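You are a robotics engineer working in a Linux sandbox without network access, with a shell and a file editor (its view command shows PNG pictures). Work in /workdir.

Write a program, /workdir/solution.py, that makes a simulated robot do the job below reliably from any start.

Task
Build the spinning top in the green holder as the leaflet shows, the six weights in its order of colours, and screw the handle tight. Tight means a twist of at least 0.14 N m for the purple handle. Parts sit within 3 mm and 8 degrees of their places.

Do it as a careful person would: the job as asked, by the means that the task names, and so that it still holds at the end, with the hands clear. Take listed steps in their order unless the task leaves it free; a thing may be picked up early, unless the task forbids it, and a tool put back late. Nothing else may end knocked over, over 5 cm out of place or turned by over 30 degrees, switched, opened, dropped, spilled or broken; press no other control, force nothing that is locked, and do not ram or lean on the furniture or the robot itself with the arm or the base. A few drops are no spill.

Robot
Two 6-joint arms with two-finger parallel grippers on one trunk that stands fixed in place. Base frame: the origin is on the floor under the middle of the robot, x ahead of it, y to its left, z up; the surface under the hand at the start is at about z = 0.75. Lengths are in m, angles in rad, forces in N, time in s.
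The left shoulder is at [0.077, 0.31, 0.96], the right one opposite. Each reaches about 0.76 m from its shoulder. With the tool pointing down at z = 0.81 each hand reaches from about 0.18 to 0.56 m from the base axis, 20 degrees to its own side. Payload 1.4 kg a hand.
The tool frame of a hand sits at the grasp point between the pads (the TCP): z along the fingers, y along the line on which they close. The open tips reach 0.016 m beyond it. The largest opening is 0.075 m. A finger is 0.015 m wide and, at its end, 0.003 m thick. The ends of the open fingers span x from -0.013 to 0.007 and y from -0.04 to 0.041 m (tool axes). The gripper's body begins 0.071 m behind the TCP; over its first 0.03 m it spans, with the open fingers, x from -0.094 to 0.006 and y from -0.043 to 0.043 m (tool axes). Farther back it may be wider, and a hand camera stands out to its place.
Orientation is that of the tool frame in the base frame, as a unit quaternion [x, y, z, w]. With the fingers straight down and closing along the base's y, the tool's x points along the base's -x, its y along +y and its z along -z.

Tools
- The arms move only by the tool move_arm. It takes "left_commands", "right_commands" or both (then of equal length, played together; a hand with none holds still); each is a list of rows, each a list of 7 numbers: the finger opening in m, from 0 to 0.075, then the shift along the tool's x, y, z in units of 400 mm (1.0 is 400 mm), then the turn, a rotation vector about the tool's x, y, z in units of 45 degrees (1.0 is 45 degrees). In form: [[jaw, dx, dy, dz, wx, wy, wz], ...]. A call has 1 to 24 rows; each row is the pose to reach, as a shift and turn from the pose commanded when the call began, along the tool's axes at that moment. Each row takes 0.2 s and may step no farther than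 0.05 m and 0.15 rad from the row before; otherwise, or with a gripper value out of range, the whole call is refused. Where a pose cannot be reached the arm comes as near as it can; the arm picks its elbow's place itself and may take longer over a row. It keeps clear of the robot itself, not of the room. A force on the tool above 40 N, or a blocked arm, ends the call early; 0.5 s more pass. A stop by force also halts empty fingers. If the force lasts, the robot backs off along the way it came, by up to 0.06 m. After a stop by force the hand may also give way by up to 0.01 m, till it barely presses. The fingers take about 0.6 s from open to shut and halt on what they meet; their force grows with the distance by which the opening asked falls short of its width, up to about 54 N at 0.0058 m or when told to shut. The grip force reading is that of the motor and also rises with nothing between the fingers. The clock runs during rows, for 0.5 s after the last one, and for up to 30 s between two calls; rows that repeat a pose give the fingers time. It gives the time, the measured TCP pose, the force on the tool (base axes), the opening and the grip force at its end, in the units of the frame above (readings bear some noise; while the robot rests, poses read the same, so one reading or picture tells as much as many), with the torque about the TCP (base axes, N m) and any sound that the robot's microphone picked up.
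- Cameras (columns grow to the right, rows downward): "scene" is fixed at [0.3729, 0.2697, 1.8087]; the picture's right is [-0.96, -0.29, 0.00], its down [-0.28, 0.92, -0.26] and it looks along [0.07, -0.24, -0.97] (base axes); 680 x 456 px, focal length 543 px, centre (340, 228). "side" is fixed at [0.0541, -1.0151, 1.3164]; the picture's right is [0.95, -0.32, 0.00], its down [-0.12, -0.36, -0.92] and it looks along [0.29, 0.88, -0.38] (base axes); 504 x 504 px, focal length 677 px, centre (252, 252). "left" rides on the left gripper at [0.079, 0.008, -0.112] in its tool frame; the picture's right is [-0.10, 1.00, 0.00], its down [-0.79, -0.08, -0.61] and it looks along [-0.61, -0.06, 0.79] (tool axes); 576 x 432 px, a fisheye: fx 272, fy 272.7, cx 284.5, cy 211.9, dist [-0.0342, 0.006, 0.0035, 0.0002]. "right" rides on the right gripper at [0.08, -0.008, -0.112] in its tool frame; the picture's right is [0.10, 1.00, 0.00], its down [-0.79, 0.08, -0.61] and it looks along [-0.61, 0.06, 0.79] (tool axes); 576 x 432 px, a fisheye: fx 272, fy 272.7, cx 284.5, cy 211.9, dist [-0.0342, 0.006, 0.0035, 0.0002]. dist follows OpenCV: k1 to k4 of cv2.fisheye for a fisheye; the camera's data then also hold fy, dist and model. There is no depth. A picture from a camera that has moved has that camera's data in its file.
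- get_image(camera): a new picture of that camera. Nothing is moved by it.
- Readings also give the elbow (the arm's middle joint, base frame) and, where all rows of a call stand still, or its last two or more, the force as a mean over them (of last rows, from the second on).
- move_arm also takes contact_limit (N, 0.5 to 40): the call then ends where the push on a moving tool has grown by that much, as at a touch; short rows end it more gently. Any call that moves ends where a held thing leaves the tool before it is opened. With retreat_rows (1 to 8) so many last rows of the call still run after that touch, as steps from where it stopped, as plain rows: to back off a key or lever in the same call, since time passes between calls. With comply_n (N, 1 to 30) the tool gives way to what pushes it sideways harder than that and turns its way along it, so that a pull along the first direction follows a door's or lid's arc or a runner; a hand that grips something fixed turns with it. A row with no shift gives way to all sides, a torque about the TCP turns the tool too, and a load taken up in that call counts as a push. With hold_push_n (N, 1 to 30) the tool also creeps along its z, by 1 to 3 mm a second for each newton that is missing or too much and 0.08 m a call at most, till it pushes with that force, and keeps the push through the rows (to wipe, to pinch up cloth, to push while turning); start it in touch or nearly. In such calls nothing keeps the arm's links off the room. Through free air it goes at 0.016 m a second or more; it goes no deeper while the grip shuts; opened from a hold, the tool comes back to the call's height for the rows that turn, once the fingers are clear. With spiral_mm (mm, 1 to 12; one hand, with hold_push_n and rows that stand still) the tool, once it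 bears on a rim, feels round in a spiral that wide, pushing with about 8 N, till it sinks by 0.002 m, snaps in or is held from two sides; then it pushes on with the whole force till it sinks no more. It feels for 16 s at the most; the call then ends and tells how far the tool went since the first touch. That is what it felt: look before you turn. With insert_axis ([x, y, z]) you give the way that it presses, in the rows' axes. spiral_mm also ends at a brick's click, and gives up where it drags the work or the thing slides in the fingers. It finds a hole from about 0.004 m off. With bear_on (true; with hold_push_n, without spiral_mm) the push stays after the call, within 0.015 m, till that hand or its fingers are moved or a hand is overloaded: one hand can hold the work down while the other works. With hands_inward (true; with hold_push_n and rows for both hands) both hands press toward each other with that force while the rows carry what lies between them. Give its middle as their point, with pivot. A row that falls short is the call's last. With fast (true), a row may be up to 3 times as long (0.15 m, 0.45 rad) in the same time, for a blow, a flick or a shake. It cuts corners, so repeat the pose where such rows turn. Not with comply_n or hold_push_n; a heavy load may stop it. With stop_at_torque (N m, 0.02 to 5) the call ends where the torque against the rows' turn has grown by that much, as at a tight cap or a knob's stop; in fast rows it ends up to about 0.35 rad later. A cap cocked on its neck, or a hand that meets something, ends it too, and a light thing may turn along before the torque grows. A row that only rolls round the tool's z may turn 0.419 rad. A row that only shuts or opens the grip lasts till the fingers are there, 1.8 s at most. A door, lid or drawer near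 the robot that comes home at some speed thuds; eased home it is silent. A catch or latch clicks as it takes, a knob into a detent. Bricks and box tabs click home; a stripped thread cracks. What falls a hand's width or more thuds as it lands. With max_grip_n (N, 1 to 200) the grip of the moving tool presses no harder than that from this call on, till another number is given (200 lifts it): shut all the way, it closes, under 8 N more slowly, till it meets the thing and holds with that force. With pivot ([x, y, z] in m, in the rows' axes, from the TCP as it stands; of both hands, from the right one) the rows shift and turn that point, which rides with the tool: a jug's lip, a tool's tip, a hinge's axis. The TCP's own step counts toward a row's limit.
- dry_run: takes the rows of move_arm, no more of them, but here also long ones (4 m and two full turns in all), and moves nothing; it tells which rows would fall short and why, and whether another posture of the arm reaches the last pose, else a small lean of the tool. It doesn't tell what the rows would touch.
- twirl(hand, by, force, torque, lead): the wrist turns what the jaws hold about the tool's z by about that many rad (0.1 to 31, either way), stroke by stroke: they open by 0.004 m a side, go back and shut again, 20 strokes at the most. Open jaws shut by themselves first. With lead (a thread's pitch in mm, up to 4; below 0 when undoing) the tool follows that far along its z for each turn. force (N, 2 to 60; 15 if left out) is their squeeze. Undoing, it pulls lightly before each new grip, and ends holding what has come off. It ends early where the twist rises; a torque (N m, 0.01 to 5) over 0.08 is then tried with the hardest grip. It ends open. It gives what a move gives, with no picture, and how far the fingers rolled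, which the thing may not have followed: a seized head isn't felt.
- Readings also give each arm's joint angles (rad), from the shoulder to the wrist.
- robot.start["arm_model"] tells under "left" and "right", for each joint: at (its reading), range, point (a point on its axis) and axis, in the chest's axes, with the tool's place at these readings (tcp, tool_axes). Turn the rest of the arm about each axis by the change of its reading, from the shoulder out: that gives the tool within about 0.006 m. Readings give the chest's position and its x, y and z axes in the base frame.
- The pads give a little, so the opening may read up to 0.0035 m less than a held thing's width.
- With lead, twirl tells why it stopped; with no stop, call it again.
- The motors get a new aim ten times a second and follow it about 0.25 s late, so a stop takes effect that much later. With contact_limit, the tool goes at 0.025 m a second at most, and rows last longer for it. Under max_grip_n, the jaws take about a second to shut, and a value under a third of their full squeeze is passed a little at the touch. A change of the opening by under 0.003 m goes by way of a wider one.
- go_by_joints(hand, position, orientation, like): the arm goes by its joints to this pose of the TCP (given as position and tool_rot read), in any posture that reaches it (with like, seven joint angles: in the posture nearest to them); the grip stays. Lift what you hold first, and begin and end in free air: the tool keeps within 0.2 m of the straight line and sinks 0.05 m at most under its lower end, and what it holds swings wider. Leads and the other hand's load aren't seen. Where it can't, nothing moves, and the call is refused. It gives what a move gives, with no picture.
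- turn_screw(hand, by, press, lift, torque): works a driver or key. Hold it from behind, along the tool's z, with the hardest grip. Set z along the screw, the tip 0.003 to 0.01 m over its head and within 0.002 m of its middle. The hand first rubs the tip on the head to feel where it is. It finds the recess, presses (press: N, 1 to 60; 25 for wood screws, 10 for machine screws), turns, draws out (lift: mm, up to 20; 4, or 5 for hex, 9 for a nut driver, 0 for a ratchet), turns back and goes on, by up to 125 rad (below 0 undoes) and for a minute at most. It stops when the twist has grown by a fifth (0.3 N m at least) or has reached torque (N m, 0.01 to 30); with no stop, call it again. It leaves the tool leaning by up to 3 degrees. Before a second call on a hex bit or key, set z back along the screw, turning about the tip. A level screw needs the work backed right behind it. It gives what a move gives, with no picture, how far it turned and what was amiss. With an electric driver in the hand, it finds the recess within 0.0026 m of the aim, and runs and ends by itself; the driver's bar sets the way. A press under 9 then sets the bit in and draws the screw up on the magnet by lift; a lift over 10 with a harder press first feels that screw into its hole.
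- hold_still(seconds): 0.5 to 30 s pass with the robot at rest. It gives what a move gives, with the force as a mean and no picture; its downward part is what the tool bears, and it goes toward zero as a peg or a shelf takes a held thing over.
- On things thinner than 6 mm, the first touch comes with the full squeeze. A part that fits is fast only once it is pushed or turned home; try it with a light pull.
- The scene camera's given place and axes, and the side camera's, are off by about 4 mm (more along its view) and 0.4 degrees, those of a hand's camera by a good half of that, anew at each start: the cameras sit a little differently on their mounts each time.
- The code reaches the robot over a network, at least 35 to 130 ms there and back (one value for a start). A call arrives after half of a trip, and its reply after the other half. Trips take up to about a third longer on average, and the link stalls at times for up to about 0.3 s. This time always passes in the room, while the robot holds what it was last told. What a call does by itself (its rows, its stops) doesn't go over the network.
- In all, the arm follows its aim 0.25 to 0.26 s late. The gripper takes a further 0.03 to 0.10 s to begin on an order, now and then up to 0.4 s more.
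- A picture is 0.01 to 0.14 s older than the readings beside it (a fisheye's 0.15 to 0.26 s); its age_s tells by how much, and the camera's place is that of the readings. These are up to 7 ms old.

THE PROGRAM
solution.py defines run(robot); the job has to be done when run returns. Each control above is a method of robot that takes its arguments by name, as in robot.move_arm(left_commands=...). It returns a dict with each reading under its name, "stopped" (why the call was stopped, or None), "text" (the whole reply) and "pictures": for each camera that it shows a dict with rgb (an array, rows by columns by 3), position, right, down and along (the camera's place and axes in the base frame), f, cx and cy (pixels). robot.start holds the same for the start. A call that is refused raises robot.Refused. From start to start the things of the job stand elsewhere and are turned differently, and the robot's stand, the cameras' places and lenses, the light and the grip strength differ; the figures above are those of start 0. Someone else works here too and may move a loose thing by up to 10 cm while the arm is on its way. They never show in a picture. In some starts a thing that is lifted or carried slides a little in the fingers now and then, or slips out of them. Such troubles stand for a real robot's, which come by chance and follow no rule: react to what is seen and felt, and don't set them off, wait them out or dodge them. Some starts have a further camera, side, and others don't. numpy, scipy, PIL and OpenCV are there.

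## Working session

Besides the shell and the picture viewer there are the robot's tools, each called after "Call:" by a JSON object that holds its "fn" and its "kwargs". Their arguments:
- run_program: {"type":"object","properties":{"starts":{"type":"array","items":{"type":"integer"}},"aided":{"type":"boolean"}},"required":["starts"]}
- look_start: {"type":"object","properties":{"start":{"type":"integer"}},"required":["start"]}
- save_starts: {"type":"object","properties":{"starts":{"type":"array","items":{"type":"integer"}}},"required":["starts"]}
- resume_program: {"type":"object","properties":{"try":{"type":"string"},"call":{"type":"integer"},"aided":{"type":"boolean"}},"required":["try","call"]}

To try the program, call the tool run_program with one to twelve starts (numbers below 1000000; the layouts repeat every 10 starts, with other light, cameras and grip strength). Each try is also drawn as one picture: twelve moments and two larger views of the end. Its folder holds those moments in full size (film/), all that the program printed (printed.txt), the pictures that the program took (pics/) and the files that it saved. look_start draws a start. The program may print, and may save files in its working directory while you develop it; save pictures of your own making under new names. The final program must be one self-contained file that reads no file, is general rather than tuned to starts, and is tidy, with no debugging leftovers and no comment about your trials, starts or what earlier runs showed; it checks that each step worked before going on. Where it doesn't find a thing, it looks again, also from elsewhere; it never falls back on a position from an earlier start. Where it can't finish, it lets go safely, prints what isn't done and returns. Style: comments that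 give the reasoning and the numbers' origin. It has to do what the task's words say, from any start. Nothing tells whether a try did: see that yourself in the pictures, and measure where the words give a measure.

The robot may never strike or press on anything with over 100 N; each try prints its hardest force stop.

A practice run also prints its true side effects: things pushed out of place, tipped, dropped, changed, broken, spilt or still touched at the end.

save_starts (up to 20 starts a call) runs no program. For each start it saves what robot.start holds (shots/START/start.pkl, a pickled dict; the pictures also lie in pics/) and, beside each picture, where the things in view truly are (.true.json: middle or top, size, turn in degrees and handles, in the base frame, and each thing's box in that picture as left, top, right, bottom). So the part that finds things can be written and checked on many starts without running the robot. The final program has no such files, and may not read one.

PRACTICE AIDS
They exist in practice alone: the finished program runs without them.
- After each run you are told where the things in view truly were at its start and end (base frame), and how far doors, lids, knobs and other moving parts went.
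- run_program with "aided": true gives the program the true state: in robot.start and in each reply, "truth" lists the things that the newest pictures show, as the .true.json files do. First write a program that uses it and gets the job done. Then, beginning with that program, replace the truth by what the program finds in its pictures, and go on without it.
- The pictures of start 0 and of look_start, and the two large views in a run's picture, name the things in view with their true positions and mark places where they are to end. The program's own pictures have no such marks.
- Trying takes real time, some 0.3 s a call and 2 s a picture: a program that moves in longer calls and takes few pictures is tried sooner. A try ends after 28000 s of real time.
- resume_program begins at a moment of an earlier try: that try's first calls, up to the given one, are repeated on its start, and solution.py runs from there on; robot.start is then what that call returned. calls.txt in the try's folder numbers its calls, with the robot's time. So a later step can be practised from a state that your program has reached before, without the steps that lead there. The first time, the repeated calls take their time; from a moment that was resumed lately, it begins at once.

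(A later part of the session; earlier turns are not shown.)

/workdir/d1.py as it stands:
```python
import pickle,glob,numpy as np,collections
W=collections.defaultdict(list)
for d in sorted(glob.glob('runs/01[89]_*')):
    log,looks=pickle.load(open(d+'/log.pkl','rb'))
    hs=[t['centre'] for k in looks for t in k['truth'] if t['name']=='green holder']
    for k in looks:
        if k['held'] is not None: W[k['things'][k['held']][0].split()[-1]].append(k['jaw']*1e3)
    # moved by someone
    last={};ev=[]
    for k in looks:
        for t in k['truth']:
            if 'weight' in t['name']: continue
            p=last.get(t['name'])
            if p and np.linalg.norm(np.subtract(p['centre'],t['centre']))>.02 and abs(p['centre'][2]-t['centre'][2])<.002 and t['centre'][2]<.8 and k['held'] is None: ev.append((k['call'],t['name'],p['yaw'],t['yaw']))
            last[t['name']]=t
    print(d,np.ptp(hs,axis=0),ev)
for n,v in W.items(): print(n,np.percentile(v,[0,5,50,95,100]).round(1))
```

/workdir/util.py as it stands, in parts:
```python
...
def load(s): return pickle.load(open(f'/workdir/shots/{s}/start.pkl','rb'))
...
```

```bash
cd /workdir && sed -i 's/print(d,np.ptp(hs,axis=0),ev)/print(d,ev) if ev else 0/' d1.py && python d1.py; python - <<'E'
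import pickle
s=pickle.load(open('/workdir/shots/0/start.pkl','rb'));print(s['arm_model']['left']['range'])
E
```

```text
runs/018_start10 [(4, 'brown cone', 174.0, -10.0), (7, 'brown cone', -10.0, 174.0), (7, 'brown cone', 174.0, -10.0), (10, 'brown cone', -10.0, 174.0), (13, 'brown cone', 174.0, -10.0), (13, 'brown cone', -10.0, -2.0), (16, 'brown cone', -2.0, -10.0), (16, 'brown cone', -10.0, 174.0), (16, 'brown cone', 174.0, -2.0), (19, 'brown cone', -2.0, 174.0), (19, 'brown cone', 174.0, -10.0), (23, 'brown cone', -10.0, 174.0), (23, 'brown cone', 174.0, -2.0), (23, 'brown cone', -2.0, -178.0), (26, 'brown cone', -178.0, -10.0), (26, 'brown cone', -10.0, 174.0), (26, 'brown cone', 174.0, -2.0), (26, 'brown cone', -2.0, -178.0), (29, 'brown cone', -178.0, -10.0), (29, 'brown cone', -10.0, 174.0), (29, 'brown cone', 174.0, -2.0), (29, 'brown cone', -2.0, -178.0), (32, 'brown cone', -178.0, -10.0), (32, 'brown cone', -10.0, -2.0), (32, 'brown cone', -2.0, 174.0), (32, 'brown cone', 174.0, 6.0), (35, 'brown cone', 6.0, -10.0), (35, 'brown cone', -10.0, -2.0), (35, 'brown cone', -2.0, 174.0), (38, 'brown cone', 174.0, -10.0), (38, 'brown cone', -10.0, 174.0), (38, 'brown cone', 174.0, -2.0), (38, 'brown cone', -2.0, -178.0), (43, 'brown cone', -178.0, 174.0), (43, 'brown cone', 174.0, -10.0), (46, 'brown cone', -10.0, 174.0), (46, 'brown cone', 174.0, -10.0), (49, 'brown cone', -10.0, 174.0), (49, 'brown cone', 174.0, -10.0), (69, 'brown cone', -2.0, -10.0), (69, 'brown cone', -10.0, 174.0), (69, 'brown cone', 174.0, -2.0), (72, 'brown cone', -2.0, -10.0), (72, 'brown cone', -10.0, 174.0), (72, 'brown cone', 174.0, -2.0), (75, 'brown cone', -2.0, 174.0), (75, 'brown cone', 174.0, -10.0), (78, 'brown cone', -10.0, 174.0), (78, 'brown cone', 174.0, -10.0), (81, 'brown cone',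 -10.0, 174.0), (81, 'brown cone', 174.0, -10.0), (102, 'brown cone', -2.0, -10.0), (102, 'brown cone', -10.0, -2.0), (102, 'brown cone', -2.0, 174.0), (105, 'brown cone', 174.0, -10.0), (105, 'brown cone', -10.0, 174.0), (105, 'brown cone', 174.0, -2.0), (108, 'brown cone', -2.0, -10.0), (108, 'brown cone', -10.0, 174.0), (108, 'brown cone', 174.0, -2.0), (111, 'brown cone', -2.0, -10.0), (111, 'brown cone', -10.0, -2.0), (111, 'brown cone', -2.0, 174.0), (114, 'brown cone', 174.0, -10.0), (114, 'brown cone', -10.0, -2.0), (114, 'brown cone', -2.0, 174.0), (141, 'brown cone', -2.0, -10.0), (141, 'brown cone', -10.0, -2.0), (141, 'brown cone', -2.0, 174.0), (144, 'brown cone', 174.0, -10.0), (144, 'brown cone', -10.0, 174.0), (144, 'brown cone', 174.0, -2.0), (147, 'brown cone', -2.0, -10.0), (147, 'brown cone', -10.0, 174.0), (147, 'brown cone', 174.0, -2.0), (150, 'brown cone', -2.0, -10.0), (150, 'brown cone', -10.0, 174.0), (150, 'brown cone', 174.0, -2.0), (153, 'brown cone', -2.0, -10.0), (153, 'brown cone', -10.0, 174.0), (153, 'brown cone', 174.0, -2.0)]
runs/018_start12 [(13, 'brown cone', 174.0, -10.0), (13, 'brown cone', -10.0, -2.0), (13, 'brown cone', -2.0, 174.0), (16, 'brown cone', 174.0, -10.0), (16, 'brown cone', -10.0, 174.0), (23, 'brown cone', 174.0, -10.0), (23, 'brown cone', -10.0, 174.0), (26, 'brown cone', 174.0, -10.0), (26, 'brown cone', -10.0, 174.0), (26, 'brown cone', 174.0, -2.0), (29, 'brown cone', -2.0, -10.0), (29, 'brown cone', -10.0, 174.0), (29, 'brown cone', 174.0, -2.0), (29, 'brown cone', -2.0, -178.0), (32, 'brown cone', -178.0, -10.0), (32, 'brown cone', -10.0, -2.0), (32, 'brown cone', -2.0, 174.0), (35, 'brown cone', 174.0, -10.0), (38, 'brown cone', -10.0, 174.0), (38, 'brown cone', 174.0, -2.0), (38, 'brown cone', -2.0, -178.0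), (43, 'brown cone', -178.0, -10.0), (43, 'brown cone', -10.0, -2.0), (43, 'brown cone', -2.0, 174.0), (46, 'brown cone', 174.0, -10.0), (46, 'brown cone', -10.0, -2.0), (46, 'brown cone', -2.0, 174.0), (49, 'brown cone', 174.0, -10.0), (49, 'brown cone', -10.0, -2.0), (49, 'brown cone', -2.0, 174.0), (62, 'brown cone', -178.0, -10.0), (62, 'brown cone', -10.0, 174.0), (62, 'brown cone', 174.0, -2.0), (62, 'brown cone', -2.0, -178.0), (66, 'brown cone', -178.0, 174.0), (89, 'brown cone', 174.0, -10.0), (89, 'brown cone', -10.0, -2.0), (89, 'brown cone', -2.0, 174.0), (92, 'brown cone', 174.0, -10.0), (92, 'brown cone', -10.0, -2.0), (92, 'brown cone', -2.0, 174.0), (98, 'white ring', -67.0, -67.0), (131, 'brown cone', 174.0, -10.0), (131, 'brown cone', -10.0, -2.0), (131, 'brown cone', -2.0, 174.0), (134, 'brown cone', 174.0, -10.0), (134, 'brown cone', -10.0, -2.0), (134, 'brown cone', -2.0, 174.0), (140, 'brown cone', 174.0, -10.0), (143, 'brown cone', -10.0, 174.0), (143, 'brown cone', 174.0, -10.0), (165, 'brown cone', 174.0, -10.0), (165, 'brown cone', -10.0, -2.0), (165, 'brown cone', -2.0, 174.0), (168, 'brown cone', 174.0, -10.0), (168, 'brown cone', -10.0, -2.0), (168, 'brown cone', -2.0, 174.0), (193, 'brown cone', 174.0, -10.0), (193, 'brown cone', -10.0, -2.0), (193, 'brown cone', -2.0, 174.0), (196, 'brown cone', 174.0, -10.0), (196, 'brown cone', -10.0, -2.0), (196, 'brown cone', -2.0, 174.0), (200, 'brown cone', 174.0, -10.0), (200, 'brown cone', -10.0, -2.0), (200, 'brown cone', -2.0, 174.0), (200, 'brown cone', 174.0, -178.0), (203, 'brown cone', -178.0, -10.0), (203, 'brown cone', -10.0, -2.0), (203, 'brown cone', -2.0, 174.0), (203, 'brown cone', 174.0, -178.0), (206, 'brown cone', -178.0, -10.0), (206, 'brown cone', -10.0, -2.0), (206, 'brown cone',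 -2.0, 174.0), (206, 'brown cone', 174.0, -178.0), (223, 'brown cone', 174.0, -10.0), (223, 'brown cone', -10.0, -2.0), (223, 'brown cone', -2.0, 174.0), (226, 'brown cone', 174.0, -10.0), (226, 'brown cone', -10.0, -2.0), (226, 'brown cone', -2.0, 174.0), (229, 'brown cone', 174.0, -10.0), (229, 'brown cone', -10.0, 174.0), (229, 'brown cone', 174.0, -2.0), (229, 'brown cone', -2.0, -178.0), (234, 'brown cone', -178.0, -10.0), (234, 'brown cone', -10.0, 174.0), (234, 'brown cone', 174.0, -2.0), (234, 'brown cone', -2.0, -178.0), (239, 'brown cone', -178.0, -10.0), (239, 'brown cone', -10.0, -2.0), (239, 'brown cone', -2.0, 174.0), (243, 'brown cone', 174.0, -10.0), (243, 'brown cone', -10.0, 174.0), (255, 'brown cone', 174.0, -10.0), (255, 'brown cone', -10.0, -2.0), (255, 'brown cone', -2.0, 174.0), (258, 'brown cone', 174.0, -10.0), (258, 'brown cone', -10.0, 174.0), (265, 'brown cone', 174.0, -10.0), (265, 'brown cone', -10.0, 174.0), (265, 'brown cone', 174.0, -2.0), (268, 'brown cone', -2.0, -10.0), (268, 'brown cone', -10.0, 174.0), (268, 'brown cone', 174.0, -2.0), (271, 'brown cone', -2.0, -10.0), (271, 'brown cone', -10.0, 174.0), (271, 'brown cone', 174.0, -2.0), (271, 'brown cone', -2.0, -178.0), (274, 'brown cone', -178.0, -10.0), (274, 'brown cone', -10.0, -2.0), (274, 'brown cone', -2.0, 174.0), (277, 'brown cone', 174.0, -10.0), (280, 'brown cone', -10.0, 174.0), (280, 'brown cone', 174.0, -2.0), (280, 'brown cone', -2.0, -178.0), (285, 'brown cone', -178.0, -10.0), (285, 'brown cone', -10.0, 174.0), (285, 'brown cone', 174.0, -2.0), (285, 'brown cone', -2.0, -178.0), (288, 'brown cone', -178.0, -10.0), (288, 'brown cone', -10.0, 174.0), (288, 'brown cone', 174.0, -2.0), (288, 'brown cone', -2.0, -178.0), (291, 'brown cone', -178.0, -10.0), (291, 'brown cone',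 -10.0, 174.0), (291, 'brown cone', 174.0, -2.0), (291, 'brown cone', -2.0, -178.0), (307, 'brown cone', 174.0, -10.0), (307, 'brown cone', -10.0, -2.0), (307, 'brown cone', -2.0, 174.0), (310, 'brown cone', 174.0, -10.0), (310, 'brown cone', -10.0, -2.0), (310, 'brown cone', -2.0, 174.0), (313, 'brown cone', 174.0, -10.0), (313, 'brown cone', -10.0, 174.0), (313, 'brown cone', 174.0, -2.0), (316, 'brown cone', -2.0, -10.0), (316, 'brown cone', -10.0, 174.0), (316, 'brown cone', 174.0, -2.0), (319, 'brown cone', -2.0, -10.0), (319, 'brown cone', -10.0, 174.0), (319, 'brown cone', 174.0, -2.0), (335, 'brown cone', 174.0, -10.0), (335, 'brown cone', -10.0, -2.0), (335, 'brown cone', -2.0, 174.0), (338, 'brown cone', 174.0, -10.0), (338, 'brown cone', -10.0, -2.0), (338, 'brown cone', -2.0, 174.0), (341, 'brown cone', 174.0, -10.0), (341, 'brown cone', -10.0, 174.0), (341, 'brown cone', 174.0, -2.0), (341, 'brown cone', -2.0, -178.0), (344, 'brown cone', -178.0, -10.0), (344, 'brown cone', -10.0, 174.0), (344, 'brown cone', 174.0, -2.0), (344, 'brown cone', -2.0, -178.0), (347, 'brown cone', -178.0, -10.0), (347, 'brown cone', -10.0, 174.0), (347, 'brown cone', 174.0, -2.0), (347, 'brown cone', -2.0, -178.0), (363, 'brown cone', -2.0, -10.0), (363, 'brown cone', -10.0, -2.0), (366, 'brown cone', -2.0, -10.0), (366, 'brown cone', -10.0, -2.0), (371, 'brown cone', -2.0, -10.0), (371, 'brown cone', -10.0, 174.0), (371, 'brown cone', 174.0, -2.0), (374, 'brown cone', -2.0, -10.0), (374, 'brown cone', -10.0, 174.0), (374, 'brown cone', 174.0, -2.0), (377, 'brown cone', -2.0, -10.0), (377, 'brown cone', -10.0, 174.0), (377, 'brown cone', 174.0, -2.0), (394, 'brown cone', 174.0, -10.0), (394, 'brown cone', -10.0, -2.0), (394, 'brown cone', -2.0, 174.0), (397, 'brown cone', 174.0,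 -10.0), (397, 'brown cone', -10.0, 174.0), (397, 'brown cone', 174.0, -2.0), (401, 'brown cone', -2.0, -10.0), (401, 'brown cone', -10.0, -2.0), (401, 'brown cone', -2.0, 6.0), (404, 'brown cone', 6.0, -10.0), (404, 'brown cone', -10.0, -2.0), (404, 'brown cone', -2.0, 6.0), (407, 'brown cone', 6.0, -10.0), (407, 'brown cone', -10.0, -2.0), (407, 'brown cone', -2.0, 6.0), (424, 'brown cone', 174.0, -10.0), (424, 'brown cone', -10.0, -2.0), (424, 'brown cone', -2.0, 174.0), (427, 'brown cone', 174.0, -10.0), (427, 'brown cone', -10.0, -2.0), (430, 'brown cone', -2.0, -10.0), (430, 'brown cone', -10.0, 174.0), (430, 'brown cone', 174.0, -2.0), (430, 'brown cone', -2.0, -178.0), (433, 'brown cone', -178.0, -10.0), (433, 'brown cone', -10.0, 174.0), (433, 'brown cone', 174.0, -2.0), (433, 'brown cone', -2.0, -178.0), (436, 'brown cone', -178.0, -10.0), (436, 'brown cone', -10.0, 174.0), (436, 'brown cone', 174.0, -2.0), (436, 'brown cone', -2.0, -178.0), (454, 'brown cone', 174.0, -10.0), (454, 'brown cone', -10.0, -2.0), (454, 'brown cone', -2.0, 174.0), (457, 'brown cone', 174.0, -10.0), (457, 'brown cone', -10.0, -2.0), (461, 'brown cone', -2.0, -10.0), (461, 'brown cone', -10.0, 174.0), (464, 'brown cone', 174.0, -10.0), (464, 'brown cone', -10.0, -2.0), (464, 'brown cone', -2.0, 174.0), (475, 'brown cone', 174.0, -10.0), (475, 'brown cone', -10.0, -2.0), (475, 'brown cone', -2.0, 174.0), (483, 'brown cone', 174.0, -10.0), (483, 'brown cone', -10.0, -2.0), (483, 'brown cone', -2.0, 174.0), (491, 'brown cone', 174.0, -10.0), (491, 'brown cone', -10.0, -2.0), (491, 'brown cone', -2.0, 174.0), (501, 'brown cone', 174.0, -10.0), (501, 'brown cone', -10.0, -2.0), (501, 'brown cone', -2.0, 174.0), (510, 'brown cone', 174.0, -10.0), (510, 'brown cone', -10.0, -2.0), (510, 'brown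 cone', -2.0, 174.0), (519, 'brown cone', 174.0, -10.0), (519, 'brown cone', -10.0, -2.0), (519, 'brown cone', -2.0, 174.0), (529, 'brown cone', 174.0, -10.0), (529, 'brown cone', -10.0, -2.0), (529, 'brown cone', -2.0, 174.0), (534, 'brown cone', 174.0, -10.0), (534, 'brown cone', -10.0, 174.0), (538, 'brown cone', 174.0, -10.0), (538, 'brown cone', -10.0, -2.0), (538, 'brown cone', -2.0, 174.0), (541, 'brown cone', 174.0, -10.0), (541, 'brown cone', -10.0, 174.0), (541, 'brown cone', 174.0, -2.0), (544, 'brown cone', -2.0, -10.0), (544, 'brown cone', -10.0, 174.0), (544, 'brown cone', 174.0, -2.0), (547, 'brown cone', -2.0, -10.0), (547, 'brown cone', -10.0, 174.0), (547, 'brown cone', 174.0, -2.0), (547, 'brown cone', -2.0, -178.0), (550, 'brown cone', -178.0, -10.0), (550, 'brown cone', -10.0, -2.0), (550, 'brown cone', -2.0, 174.0), (553, 'brown cone', 174.0, -10.0), (556, 'brown cone', -10.0, 174.0), (556, 'brown cone', 174.0, -2.0), (556, 'brown cone', -2.0, -178.0), (560, 'brown cone', -178.0, 174.0), (569, 'brown cone', 174.0, -10.0), (569, 'brown cone', -10.0, -2.0), (569, 'brown cone', -2.0, 174.0), (572, 'brown cone', 174.0, -10.0), (572, 'brown cone', -10.0, 174.0), (589, 'brown cone', 174.0, -10.0), (589, 'brown cone', -10.0, -2.0), (589, 'brown cone', -2.0, 174.0), (593, 'brown cone', 174.0, -10.0), (596, 'brown cone', -10.0, 174.0), (596, 'brown cone', 174.0, -2.0), (596, 'brown cone', -2.0, -178.0), (599, 'brown cone', -178.0, -10.0), (599, 'brown cone', -10.0, 174.0), (599, 'brown cone', 174.0, -2.0), (599, 'brown cone', -2.0, -178.0), (602, 'brown cone', -178.0, -10.0), (607, 'brown cone', -10.0, 174.0), (611, 'brown cone', 174.0, -10.0), (611, 'brown cone', -10.0, -2.0), (611, 'brown cone', -2.0, 174.0), (614, 'brown cone', 174.0, -10.0), (614, 'brown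 cone', -10.0, 174.0), (614, 'brown cone', 174.0, -2.0), (617, 'brown cone', -2.0, -10.0), (617, 'brown cone', -10.0, 174.0), (617, 'brown cone', 174.0, -2.0), (620, 'brown cone', -2.0, -10.0), (620, 'brown cone', -10.0, 174.0), (620, 'brown cone', 174.0, -2.0), (620, 'brown cone', -2.0, -178.0), (623, 'brown cone', -178.0, -10.0), (623, 'brown cone', -10.0, -2.0), (623, 'brown cone', -2.0, 174.0), (626, 'brown cone', 174.0, -10.0), (629, 'brown cone', -10.0, 174.0), (629, 'brown cone', 174.0, -2.0), (629, 'brown cone', -2.0, -178.0), (633, 'brown cone', -178.0, 174.0), (642, 'brown cone', 174.0, -10.0), (642, 'brown cone', -10.0, -2.0), (642, 'brown cone', -2.0, 174.0), (645, 'brown cone', 174.0, -10.0), (645, 'brown cone', -10.0, 174.0), (662, 'brown cone', 174.0, -10.0), (662, 'brown cone', -10.0, -2.0), (662, 'brown cone', -2.0, 174.0), (666, 'brown cone', 174.0, -10.0), (669, 'brown cone', -10.0, 174.0), (669, 'brown cone', 174.0, -2.0), (669, 'brown cone', -2.0, -178.0), (672, 'brown cone', -178.0, -10.0), (672, 'brown cone', -10.0, 174.0), (672, 'brown cone', 174.0, -2.0), (672, 'brown cone', -2.0, -178.0), (675, 'brown cone', -178.0, -10.0), (680, 'brown cone', -10.0, 174.0), (684, 'brown cone', 174.0, -10.0), (684, 'brown cone', -10.0, -2.0), (684, 'brown cone', -2.0, 174.0), (687, 'brown cone', 174.0, -10.0), (687, 'brown cone', -10.0, 174.0), (687, 'brown cone', 174.0, -2.0), (690, 'brown cone', -2.0, -10.0), (690, 'brown cone', -10.0, 174.0), (690, 'brown cone', 174.0, -2.0), (693, 'brown cone', -2.0, -10.0), (693, 'brown cone', -10.0, 174.0), (693, 'brown cone', 174.0, -2.0), (693, 'brown cone', -2.0, -178.0), (696, 'brown cone', -178.0, -10.0), (696, 'brown cone', -10.0, -2.0), (696, 'brown cone', -2.0, 174.0), (699, 'brown cone', 174.0, -10.0), (703, 'brown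 cone', -10.0, 174.0), (703, 'brown cone', 174.0, -2.0), (703, 'brown cone', -2.0, -178.0), (707, 'brown cone', -178.0, 174.0), (716, 'brown cone', 174.0, -10.0), (716, 'brown cone', -10.0, -2.0), (716, 'brown cone', -2.0, 174.0), (719, 'brown cone', 174.0, -10.0), (719, 'brown cone', -10.0, 174.0), (736, 'brown cone', 174.0, -10.0), (736, 'brown cone', -10.0, -2.0), (736, 'brown cone', -2.0, 174.0), (740, 'brown cone', 174.0, -10.0), (743, 'brown cone', -10.0, 174.0), (743, 'brown cone', 174.0, -2.0), (743, 'brown cone', -2.0, -178.0), (746, 'brown cone', -178.0, -10.0), (746, 'brown cone', -10.0, 174.0), (746, 'brown cone', 174.0, -2.0), (746, 'brown cone', -2.0, -178.0), (749, 'brown cone', -178.0, -10.0), (754, 'brown cone', -10.0, 174.0), (758, 'brown cone', 174.0, -10.0), (758, 'brown cone', -10.0, -2.0), (758, 'brown cone', -2.0, 174.0)]
< truncated lines 3-11 >
... 'brown cone', -141.0, 43.0), (380, 'brown cone', 43.0, -133.0), (383, 'brown cone', -133.0, 35.0), (383, 'brown cone', 35.0, -141.0), (383, 'brown cone', -141.0, 43.0), (383, 'brown cone', 43.0, -133.0), (388, 'brown cone', -133.0, 35.0), (388, 'brown cone', 35.0, -141.0), (388, 'brown cone', -141.0, 43.0), (388, 'brown cone', 43.0, -133.0), (408, 'brown cone', 43.0, 35.0), (408, 'brown cone', 35.0, 43.0), (413, 'brown cone', 43.0, 35.0), (413, 'brown cone', 35.0, 43.0), (413, 'brown cone', 43.0, 51.0), (413, 'brown cone', 51.0, -141.0), (416, 'brown cone', -141.0, 35.0), (416, 'brown cone', 35.0, 43.0), (416, 'brown cone', 43.0, 51.0), (416, 'brown cone', 51.0, -141.0), (419, 'brown cone', -141.0, 35.0), (419, 'brown cone', 35.0, 43.0), (419, 'brown cone', 43.0, 51.0), (419, 'brown cone', 51.0, -141.0), (439, 'brown cone', -141.0, 35.0), (439, 'brown cone', 35.0, 43.0), (443, 'brown cone', 43.0, 35.0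), (443, 'brown cone', 35.0, 43.0), (446, 'brown cone', 43.0, 35.0), (446, 'brown cone', 35.0, 43.0), (446, 'brown cone', 43.0, -141.0), (449, 'brown cone', -141.0, 35.0), (449, 'brown cone', 35.0, 43.0), (449, 'brown cone', 43.0, -141.0), (488, 'brown cone', -141.0, 35.0), (488, 'brown cone', 35.0, 43.0), (492, 'brown cone', 43.0, 35.0), (492, 'brown cone', 35.0, 43.0), (492, 'brown cone', 43.0, -141.0), (495, 'brown cone', -141.0, 35.0), (495, 'brown cone', 35.0, 43.0), (495, 'brown cone', 43.0, -141.0), (498, 'brown cone', -141.0, 35.0), (498, 'brown cone', 35.0, 43.0), (498, 'brown cone', 43.0, -141.0), (523, 'brown cone', -141.0, 35.0), (523, 'brown cone', 35.0, 43.0), (528, 'brown cone', 43.0, 35.0), (528, 'brown cone', 35.0, 43.0), (531, 'brown cone', 43.0, 35.0), (531, 'brown cone', 35.0, 43.0), (531, 'brown cone', 43.0, -141.0), (538, 'brown cone', -141.0, 35.0), (538, 'brown cone', 35.0, 43.0), (538, 'brown cone', 43.0, -141.0), (546, 'brown cone', -141.0, 35.0), (546, 'brown cone', 35.0, 43.0), (546, 'brown cone', 43.0, -141.0), (557, 'brown cone', -141.0, 35.0), (557, 'brown cone', 35.0, 43.0), (557, 'brown cone', 43.0, -141.0), (565, 'brown cone', -141.0, 35.0), (565, 'brown cone', 35.0, 43.0), (565, 'brown cone', 43.0, -141.0), (573, 'brown cone', -141.0, 35.0), (573, 'brown cone', 35.0, 43.0), (573, 'brown cone', 43.0, -141.0), (585, 'brown cone', -141.0, 35.0), (585, 'brown cone', 35.0, 43.0), (585, 'brown cone', 43.0, -141.0), (594, 'brown cone', -141.0, 35.0), (594, 'brown cone', 35.0, 43.0), (594, 'brown cone', 43.0, -141.0), (604, 'brown cone', -141.0, 35.0), (604, 'brown cone', 35.0, 43.0), (604, 'brown cone', 43.0, -141.0), (614, 'brown cone', -141.0, 35.0), (614, 'brown cone', 35.0, 43.0), (614, 'brown cone', 43.0, -141.0), (623, 'brown cone', -141.0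, 35.0), (623, 'brown cone', 35.0, 43.0), (623, 'brown cone', 43.0, -141.0), (632, 'brown cone', -141.0, 35.0), (632, 'brown cone', 35.0, 43.0), (632, 'brown cone', 43.0, -141.0), (641, 'brown cone', -141.0, 35.0), (641, 'brown cone', 35.0, 43.0), (641, 'brown cone', 43.0, -141.0), (650, 'brown cone', -141.0, 35.0), (650, 'brown cone', 35.0, 43.0), (650, 'brown cone', 43.0, -141.0), (658, 'brown cone', -141.0, 35.0), (658, 'brown cone', 35.0, 43.0), (658, 'brown cone', 43.0, -141.0), (667, 'brown cone', -141.0, 35.0), (667, 'brown cone', 35.0, 43.0), (667, 'brown cone', 43.0, -141.0), (676, 'brown cone', -141.0, 35.0), (676, 'brown cone', 35.0, 43.0), (676, 'brown cone', 43.0, -141.0)]
runs/019_start27 [(6, 'brown cone', 174.0, -10.0), (9, 'brown cone', -10.0, 174.0), (9, 'brown cone', 174.0, -10.0), (12, 'brown cone', -10.0, 174.0), (15, 'brown cone', 174.0, -10.0), (15, 'brown cone', -10.0, -2.0), (18, 'brown cone', -2.0, -10.0), (18, 'brown cone', -10.0, 174.0), (18, 'brown cone', 174.0, -2.0), (21, 'brown cone', -2.0, 174.0), (21, 'brown cone', 174.0, -10.0), (25, 'brown cone', -10.0, 174.0), (25, 'brown cone', 174.0, -2.0), (25, 'brown cone', -2.0, -178.0), (28, 'brown cone', -178.0, -10.0), (28, 'brown cone', -10.0, 174.0), (28, 'brown cone', 174.0, -2.0), (28, 'brown cone', -2.0, -178.0), (31, 'brown cone', -178.0, -10.0), (31, 'brown cone', -10.0, 174.0), (31, 'brown cone', 174.0, -2.0), (31, 'brown cone', -2.0, -178.0), (34, 'brown cone', -178.0, -10.0), (34, 'brown cone', -10.0, -2.0), (34, 'brown cone', -2.0, 174.0), (34, 'brown cone', 174.0, 6.0), (37, 'brown cone', 6.0, -10.0), (37, 'brown cone', -10.0, -2.0), (37, 'brown cone', -2.0, 174.0), (40, 'brown cone', 174.0, -10.0), (40, 'brown cone', -10.0, 174.0), (40, 'brown cone', 174.0, -2.0), (40, 'brown cone',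 -2.0, -178.0), (45, 'brown cone', -178.0, 174.0), (45, 'brown cone', 174.0, -10.0), (48, 'brown cone', -10.0, 174.0), (48, 'brown cone', 174.0, -10.0), (51, 'brown cone', -10.0, 174.0), (51, 'brown cone', 174.0, -10.0), (71, 'brown cone', -2.0, -10.0), (71, 'brown cone', -10.0, 174.0), (71, 'brown cone', 174.0, -2.0), (74, 'brown cone', -2.0, 174.0), (74, 'brown cone', 174.0, -10.0), (77, 'brown cone', -10.0, 174.0), (77, 'brown cone', 174.0, -10.0), (80, 'brown cone', -10.0, 174.0), (80, 'brown cone', 174.0, -10.0), (104, 'brown cone', 174.0, -10.0), (104, 'brown cone', -10.0, 174.0), (104, 'brown cone', 174.0, -2.0), (107, 'brown cone', -2.0, -10.0), (107, 'brown cone', -10.0, -2.0), (110, 'brown cone', -2.0, -10.0), (110, 'brown cone', -10.0, -2.0), (113, 'brown cone', -2.0, -10.0), (113, 'brown cone', -10.0, -2.0), (138, 'brown cone', -2.0, -10.0), (138, 'brown cone', -10.0, 174.0), (138, 'brown cone', 174.0, -2.0), (141, 'brown cone', -2.0, -10.0), (141, 'brown cone', -10.0, 174.0), (141, 'brown cone', 174.0, -2.0), (144, 'brown cone', -2.0, -10.0), (144, 'brown cone', -10.0, 174.0), (144, 'brown cone', 174.0, -2.0), (147, 'brown cone', -2.0, -10.0), (147, 'brown cone', -10.0, 174.0), (147, 'brown cone', 174.0, -2.0), (210, 'brown cone', 174.0, -10.0), (210, 'brown cone', -10.0, -2.0), (210, 'brown cone', -2.0, 174.0), (214, 'brown cone', 174.0, -10.0), (214, 'brown cone', -10.0, -2.0), (214, 'brown cone', -2.0, 174.0), (214, 'brown cone', 174.0, -178.0), (217, 'brown cone', -178.0, -10.0), (217, 'brown cone', -10.0, -2.0), (217, 'brown cone', -2.0, 174.0), (217, 'brown cone', 174.0, -178.0), (220, 'brown cone', -178.0, -10.0), (220, 'brown cone', -10.0, -2.0), (220, 'brown cone', -2.0, 174.0), (220, 'brown cone', 174.0, -178.0), (239, 'brown cone', 6.0, -10.0), (239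, 'brown cone', -10.0, -2.0), (239, 'brown cone', -2.0, 174.0), (239, 'brown cone', 174.0, 6.0), (242, 'brown cone', 6.0, -10.0), (242, 'brown cone', -10.0, 174.0), (242, 'brown cone', 174.0, -2.0), (242, 'brown cone', -2.0, -178.0), (245, 'brown cone', -178.0, -10.0), (245, 'brown cone', -10.0, 174.0), (245, 'brown cone', 174.0, -2.0), (245, 'brown cone', -2.0, -178.0), (248, 'brown cone', -178.0, -10.0), (248, 'brown cone', -10.0, 174.0), (248, 'brown cone', 174.0, -2.0), (248, 'brown cone', -2.0, -178.0), (268, 'brown cone', 174.0, -10.0), (268, 'brown cone', -10.0, -2.0), (268, 'brown cone', -2.0, 174.0), (271, 'brown cone', 174.0, -10.0), (271, 'brown cone', -10.0, 174.0), (271, 'brown cone', 174.0, -2.0), (271, 'brown cone', -2.0, -178.0), (274, 'brown cone', -178.0, -10.0), (274, 'brown cone', -10.0, 174.0), (274, 'brown cone', 174.0, -2.0), (274, 'brown cone', -2.0, -178.0), (277, 'brown cone', -178.0, -10.0), (277, 'brown cone', -10.0, 174.0), (277, 'brown cone', 174.0, -2.0), (277, 'brown cone', -2.0, -178.0)]
runs/019_start28 [(9, 'brown cone', 35.0, 43.0), (12, 'brown cone', 43.0, 35.0), (12, 'brown cone', 35.0, 43.0), (12, 'brown cone', 43.0, 51.0), (15, 'brown cone', 51.0, 35.0), (15, 'brown cone', 35.0, 43.0), (15, 'brown cone', 43.0, -141.0), (15, 'brown cone', -141.0, 51.0), (18, 'brown cone', 51.0, 35.0), (18, 'brown cone', 35.0, 43.0), (18, 'brown cone', 43.0, -141.0), (21, 'brown cone', -141.0, 35.0), (31, 'brown cone', 35.0, -141.0), (31, 'brown cone', -141.0, 43.0), (34, 'brown cone', 43.0, 35.0), (34, 'brown cone', 35.0, -141.0), (34, 'brown cone', -141.0, 43.0), (37, 'brown cone', 43.0, 35.0), (37, 'brown cone', 35.0, 43.0), (37, 'brown cone', 43.0, -141.0), (40, 'brown cone', -141.0, 35.0), (45, 'brown cone', 35.0, 43.0), (45, 'brown cone', 43.0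, -141.0), (45, 'brown cone', -141.0, -133.0), (48, 'brown cone', -133.0, 35.0), (48, 'brown cone', 35.0, 43.0), (48, 'brown cone', 43.0, -141.0), (48, 'brown cone', -141.0, -133.0), (51, 'brown cone', -133.0, 35.0), (51, 'brown cone', 35.0, 43.0), (51, 'brown cone', 43.0, -141.0), (51, 'brown cone', -141.0, -133.0), (65, 'brown cone', 43.0, 35.0), (65, 'brown cone', 35.0, -141.0), (65, 'brown cone', -141.0, 43.0), (96, 'brown cone', -141.0, 35.0), (96, 'brown cone', 35.0, 43.0), (129, 'brown cone', -141.0, 35.0), (129, 'brown cone', 35.0, 43.0), (132, 'brown cone', 43.0, 35.0), (132, 'brown cone', 35.0, 43.0), (132, 'brown cone', 43.0, 51.0), (135, 'brown cone', 51.0, 35.0), (135, 'brown cone', 35.0, 43.0), (135, 'brown cone', 43.0, 51.0), (138, 'brown cone', 51.0, 35.0), (138, 'brown cone', 35.0, 43.0), (138, 'brown cone', 43.0, 51.0), (162, 'brown cone', -141.0, 35.0), (162, 'brown cone', 35.0, 43.0), (165, 'brown cone', 43.0, 35.0), (165, 'brown cone', 35.0, -141.0), (165, 'brown cone', -141.0, 43.0), (168, 'brown cone', 43.0, 35.0), (168, 'brown cone', 35.0, -141.0), (168, 'brown cone', -141.0, 43.0), (171, 'brown cone', 43.0, 35.0), (171, 'brown cone', 35.0, -141.0), (171, 'brown cone', -141.0, 43.0), (171, 'brown cone', 43.0, -133.0), (213, 'brown cone', -141.0, 35.0), (213, 'brown cone', 35.0, 43.0), (213, 'brown cone', 43.0, -141.0), (217, 'brown cone', -141.0, 35.0), (217, 'brown cone', 35.0, -141.0), (217, 'brown cone', -141.0, 43.0), (220, 'brown cone', 43.0, 35.0), (220, 'brown cone', 35.0, -141.0), (220, 'brown cone', -141.0, 43.0), (223, 'brown cone', 43.0, 35.0), (223, 'brown cone', 35.0, -141.0), (223, 'brown cone', -141.0, 43.0), (245, 'brown cone', -141.0, 35.0), (245, 'brown cone', 35.0, 43.0), (245, 'brown cone', 43.0, -141.0), (248, 'brown cone', -141.0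, 35.0), (248, 'brown cone', 35.0, 43.0), (248, 'brown cone', 43.0, -141.0), (251, 'brown cone', -141.0, 35.0), (251, 'brown cone', 35.0, 43.0), (251, 'brown cone', 43.0, -141.0), (254, 'brown cone', -141.0, 35.0), (254, 'brown cone', 35.0, 43.0), (254, 'brown cone', 43.0, -141.0), (274, 'brown cone', 43.0, 35.0), (274, 'brown cone', 35.0, 43.0), (277, 'brown cone', 43.0, 35.0), (277, 'brown cone', 35.0, -141.0), (277, 'brown cone', -141.0, 43.0), (280, 'brown cone', 43.0, 35.0), (280, 'brown cone', 35.0, -141.0), (280, 'brown cone', -141.0, 43.0), (283, 'brown cone', 43.0, 35.0), (283, 'brown cone', 35.0, -141.0), (283, 'brown cone', -141.0, 43.0), (318, 'brown cone', 43.0, 35.0), (318, 'brown cone', 35.0, 43.0), (322, 'brown cone', 43.0, 35.0), (322, 'brown cone', 35.0, -141.0), (322, 'brown cone', -141.0, 43.0), (322, 'brown cone', 43.0, -133.0), (325, 'brown cone', -133.0, 35.0), (325, 'brown cone', 35.0, -141.0), (325, 'brown cone', -141.0, 43.0), (325, 'brown cone', 43.0, -133.0), (328, 'brown cone', -133.0, 35.0), (328, 'brown cone', 35.0, -141.0), (328, 'brown cone', -141.0, 43.0), (328, 'brown cone', 43.0, -133.0), (583, 'brown cone', -141.0, 35.0), (583, 'brown cone', 35.0, 43.0), (583, 'brown cone', 43.0, -141.0), (588, 'brown cone', -141.0, 43.0), (588, 'brown cone', 43.0, 35.0), (588, 'brown cone', 35.0, 51.0), (588, 'brown cone', 51.0, -133.0), (593, 'brown cone', -133.0, 43.0), (593, 'brown cone', 43.0, 35.0), (593, 'brown cone', 35.0, 51.0), (593, 'brown cone', 51.0, -133.0), (596, 'brown cone', -133.0, 43.0), (596, 'brown cone', 43.0, 35.0), (596, 'brown cone', 35.0, 51.0), (596, 'brown cone', 51.0, -133.0), (631, 'brown cone', -141.0, 35.0), (631, 'brown cone', 35.0, 43.0), (631, 'brown cone', 43.0, -141.0), (636, 'brown cone', -141.0, 35.0), (636, 'brown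 cone', 35.0, 43.0), (636, 'brown cone', 43.0, -141.0), (640, 'brown cone', -141.0, 35.0), (640, 'brown cone', 35.0, 43.0), (644, 'brown cone', 43.0, 35.0), (647, 'brown cone', 35.0, 43.0), (647, 'brown cone', 43.0, 51.0), (650, 'brown cone', 51.0, 35.0), (650, 'brown cone', 35.0, 43.0), (650, 'brown cone', 43.0, 51.0), (653, 'brown cone', 51.0, 35.0), (653, 'brown cone', 35.0, 43.0), (653, 'brown cone', 43.0, 51.0), (674, 'brown cone', -141.0, 35.0), (674, 'brown cone', 35.0, 43.0), (677, 'brown cone', 43.0, 35.0), (706, 'brown cone', -141.0, 35.0), (706, 'brown cone', 35.0, 43.0), (709, 'brown cone', 43.0, 35.0), (709, 'brown cone', 35.0, 43.0), (712, 'brown cone', 43.0, 35.0), (712, 'brown cone', 35.0, 43.0), (712, 'brown cone', 43.0, -141.0), (720, 'brown cone', -141.0, 35.0), (720, 'brown cone', 35.0, 43.0), (720, 'brown cone', 43.0, -141.0), (727, 'brown cone', -141.0, 35.0), (727, 'brown cone', 35.0, 43.0), (727, 'brown cone', 43.0, -141.0), (738, 'brown cone', -141.0, 35.0), (738, 'brown cone', 35.0, 43.0), (738, 'brown cone', 43.0, -141.0), (747, 'brown cone', -141.0, 35.0), (747, 'brown cone', 35.0, 43.0), (747, 'brown cone', 43.0, -141.0), (756, 'brown cone', -141.0, 35.0), (756, 'brown cone', 35.0, 43.0), (756, 'brown cone', 43.0, -141.0)]
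runs/019_start29 [(12, 'brown cone', 35.0, 43.0), (12, 'brown cone', 43.0, 51.0), (15, 'brown cone', 51.0, 35.0), (15, 'brown cone', 35.0, 43.0), (15, 'brown cone', 43.0, 51.0), (18, 'brown cone', 51.0, 35.0), (18, 'brown cone', 35.0, 43.0), (28, 'brown cone', 43.0, 35.0), (31, 'brown cone', 35.0, -141.0), (31, 'brown cone', -141.0, 43.0), (34, 'brown cone', 43.0, 35.0), (34, 'brown cone', 35.0, 43.0), (34, 'brown cone', 43.0, -141.0), (37, 'brown cone', -141.0, 35.0), (37, 'brown cone', 35.0, 43.0), (40, 'brown cone', 43.0, 35.0), (74, 'brown cone', -141.0, 35.0), (74, 'brown cone', 35.0, 43.0), (77, 'brown cone', 43.0, 35.0), (107, 'brown cone', -141.0, 35.0), (107, 'brown cone', 35.0, 43.0), (113, 'brown cone', 43.0, 35.0), (139, 'brown cone', -141.0, 35.0), (139, 'brown cone', 35.0, 43.0), (143, 'brown cone', 43.0, 35.0), (143, 'brown cone', 35.0, -141.0), (143, 'brown cone', -141.0, 43.0), (146, 'brown cone', 43.0, 35.0), (146, 'brown cone', 35.0, -141.0), (146, 'brown cone', -141.0, 43.0), (149, 'brown cone', 43.0, 35.0), (149, 'brown cone', 35.0, -141.0), (149, 'brown cone', -141.0, 43.0), (167, 'brown cone', 43.0, 35.0), (167, 'brown cone', 35.0, 43.0), (167, 'brown cone', 43.0, -141.0), (171, 'brown cone', -141.0, 43.0), (171, 'brown cone', 43.0, 35.0), (171, 'brown cone', 35.0, 51.0), (174, 'brown cone', 51.0, 43.0), (174, 'brown cone', 43.0, 35.0), (174, 'brown cone', 35.0, 51.0), (177, 'brown cone', 51.0, 43.0), (177, 'brown cone', 43.0, 35.0), (177, 'brown cone', 35.0, 51.0)]
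cone [6.7 6.7 6.8 6.9 6.9]
ring [56.4 56.4 56.5 56.6 56.6]
rotor [22.  22.  22.4 22.8 22.8]
weight [20.1 20.2 20.5 20.6 20.8]
handle [24.6 24.6 25.  25.6 25.6]
cover [21.7 21.7 22.7 22.8 22.8]
[[-2.58309, 3.01942], [-1.53589, 2.05949], [0.0, 0.0], [0.03491, 3.05433], [-1.53589, 1.53589], [0.03491, 3.10669], [-2.05949, 2.05949]]
```

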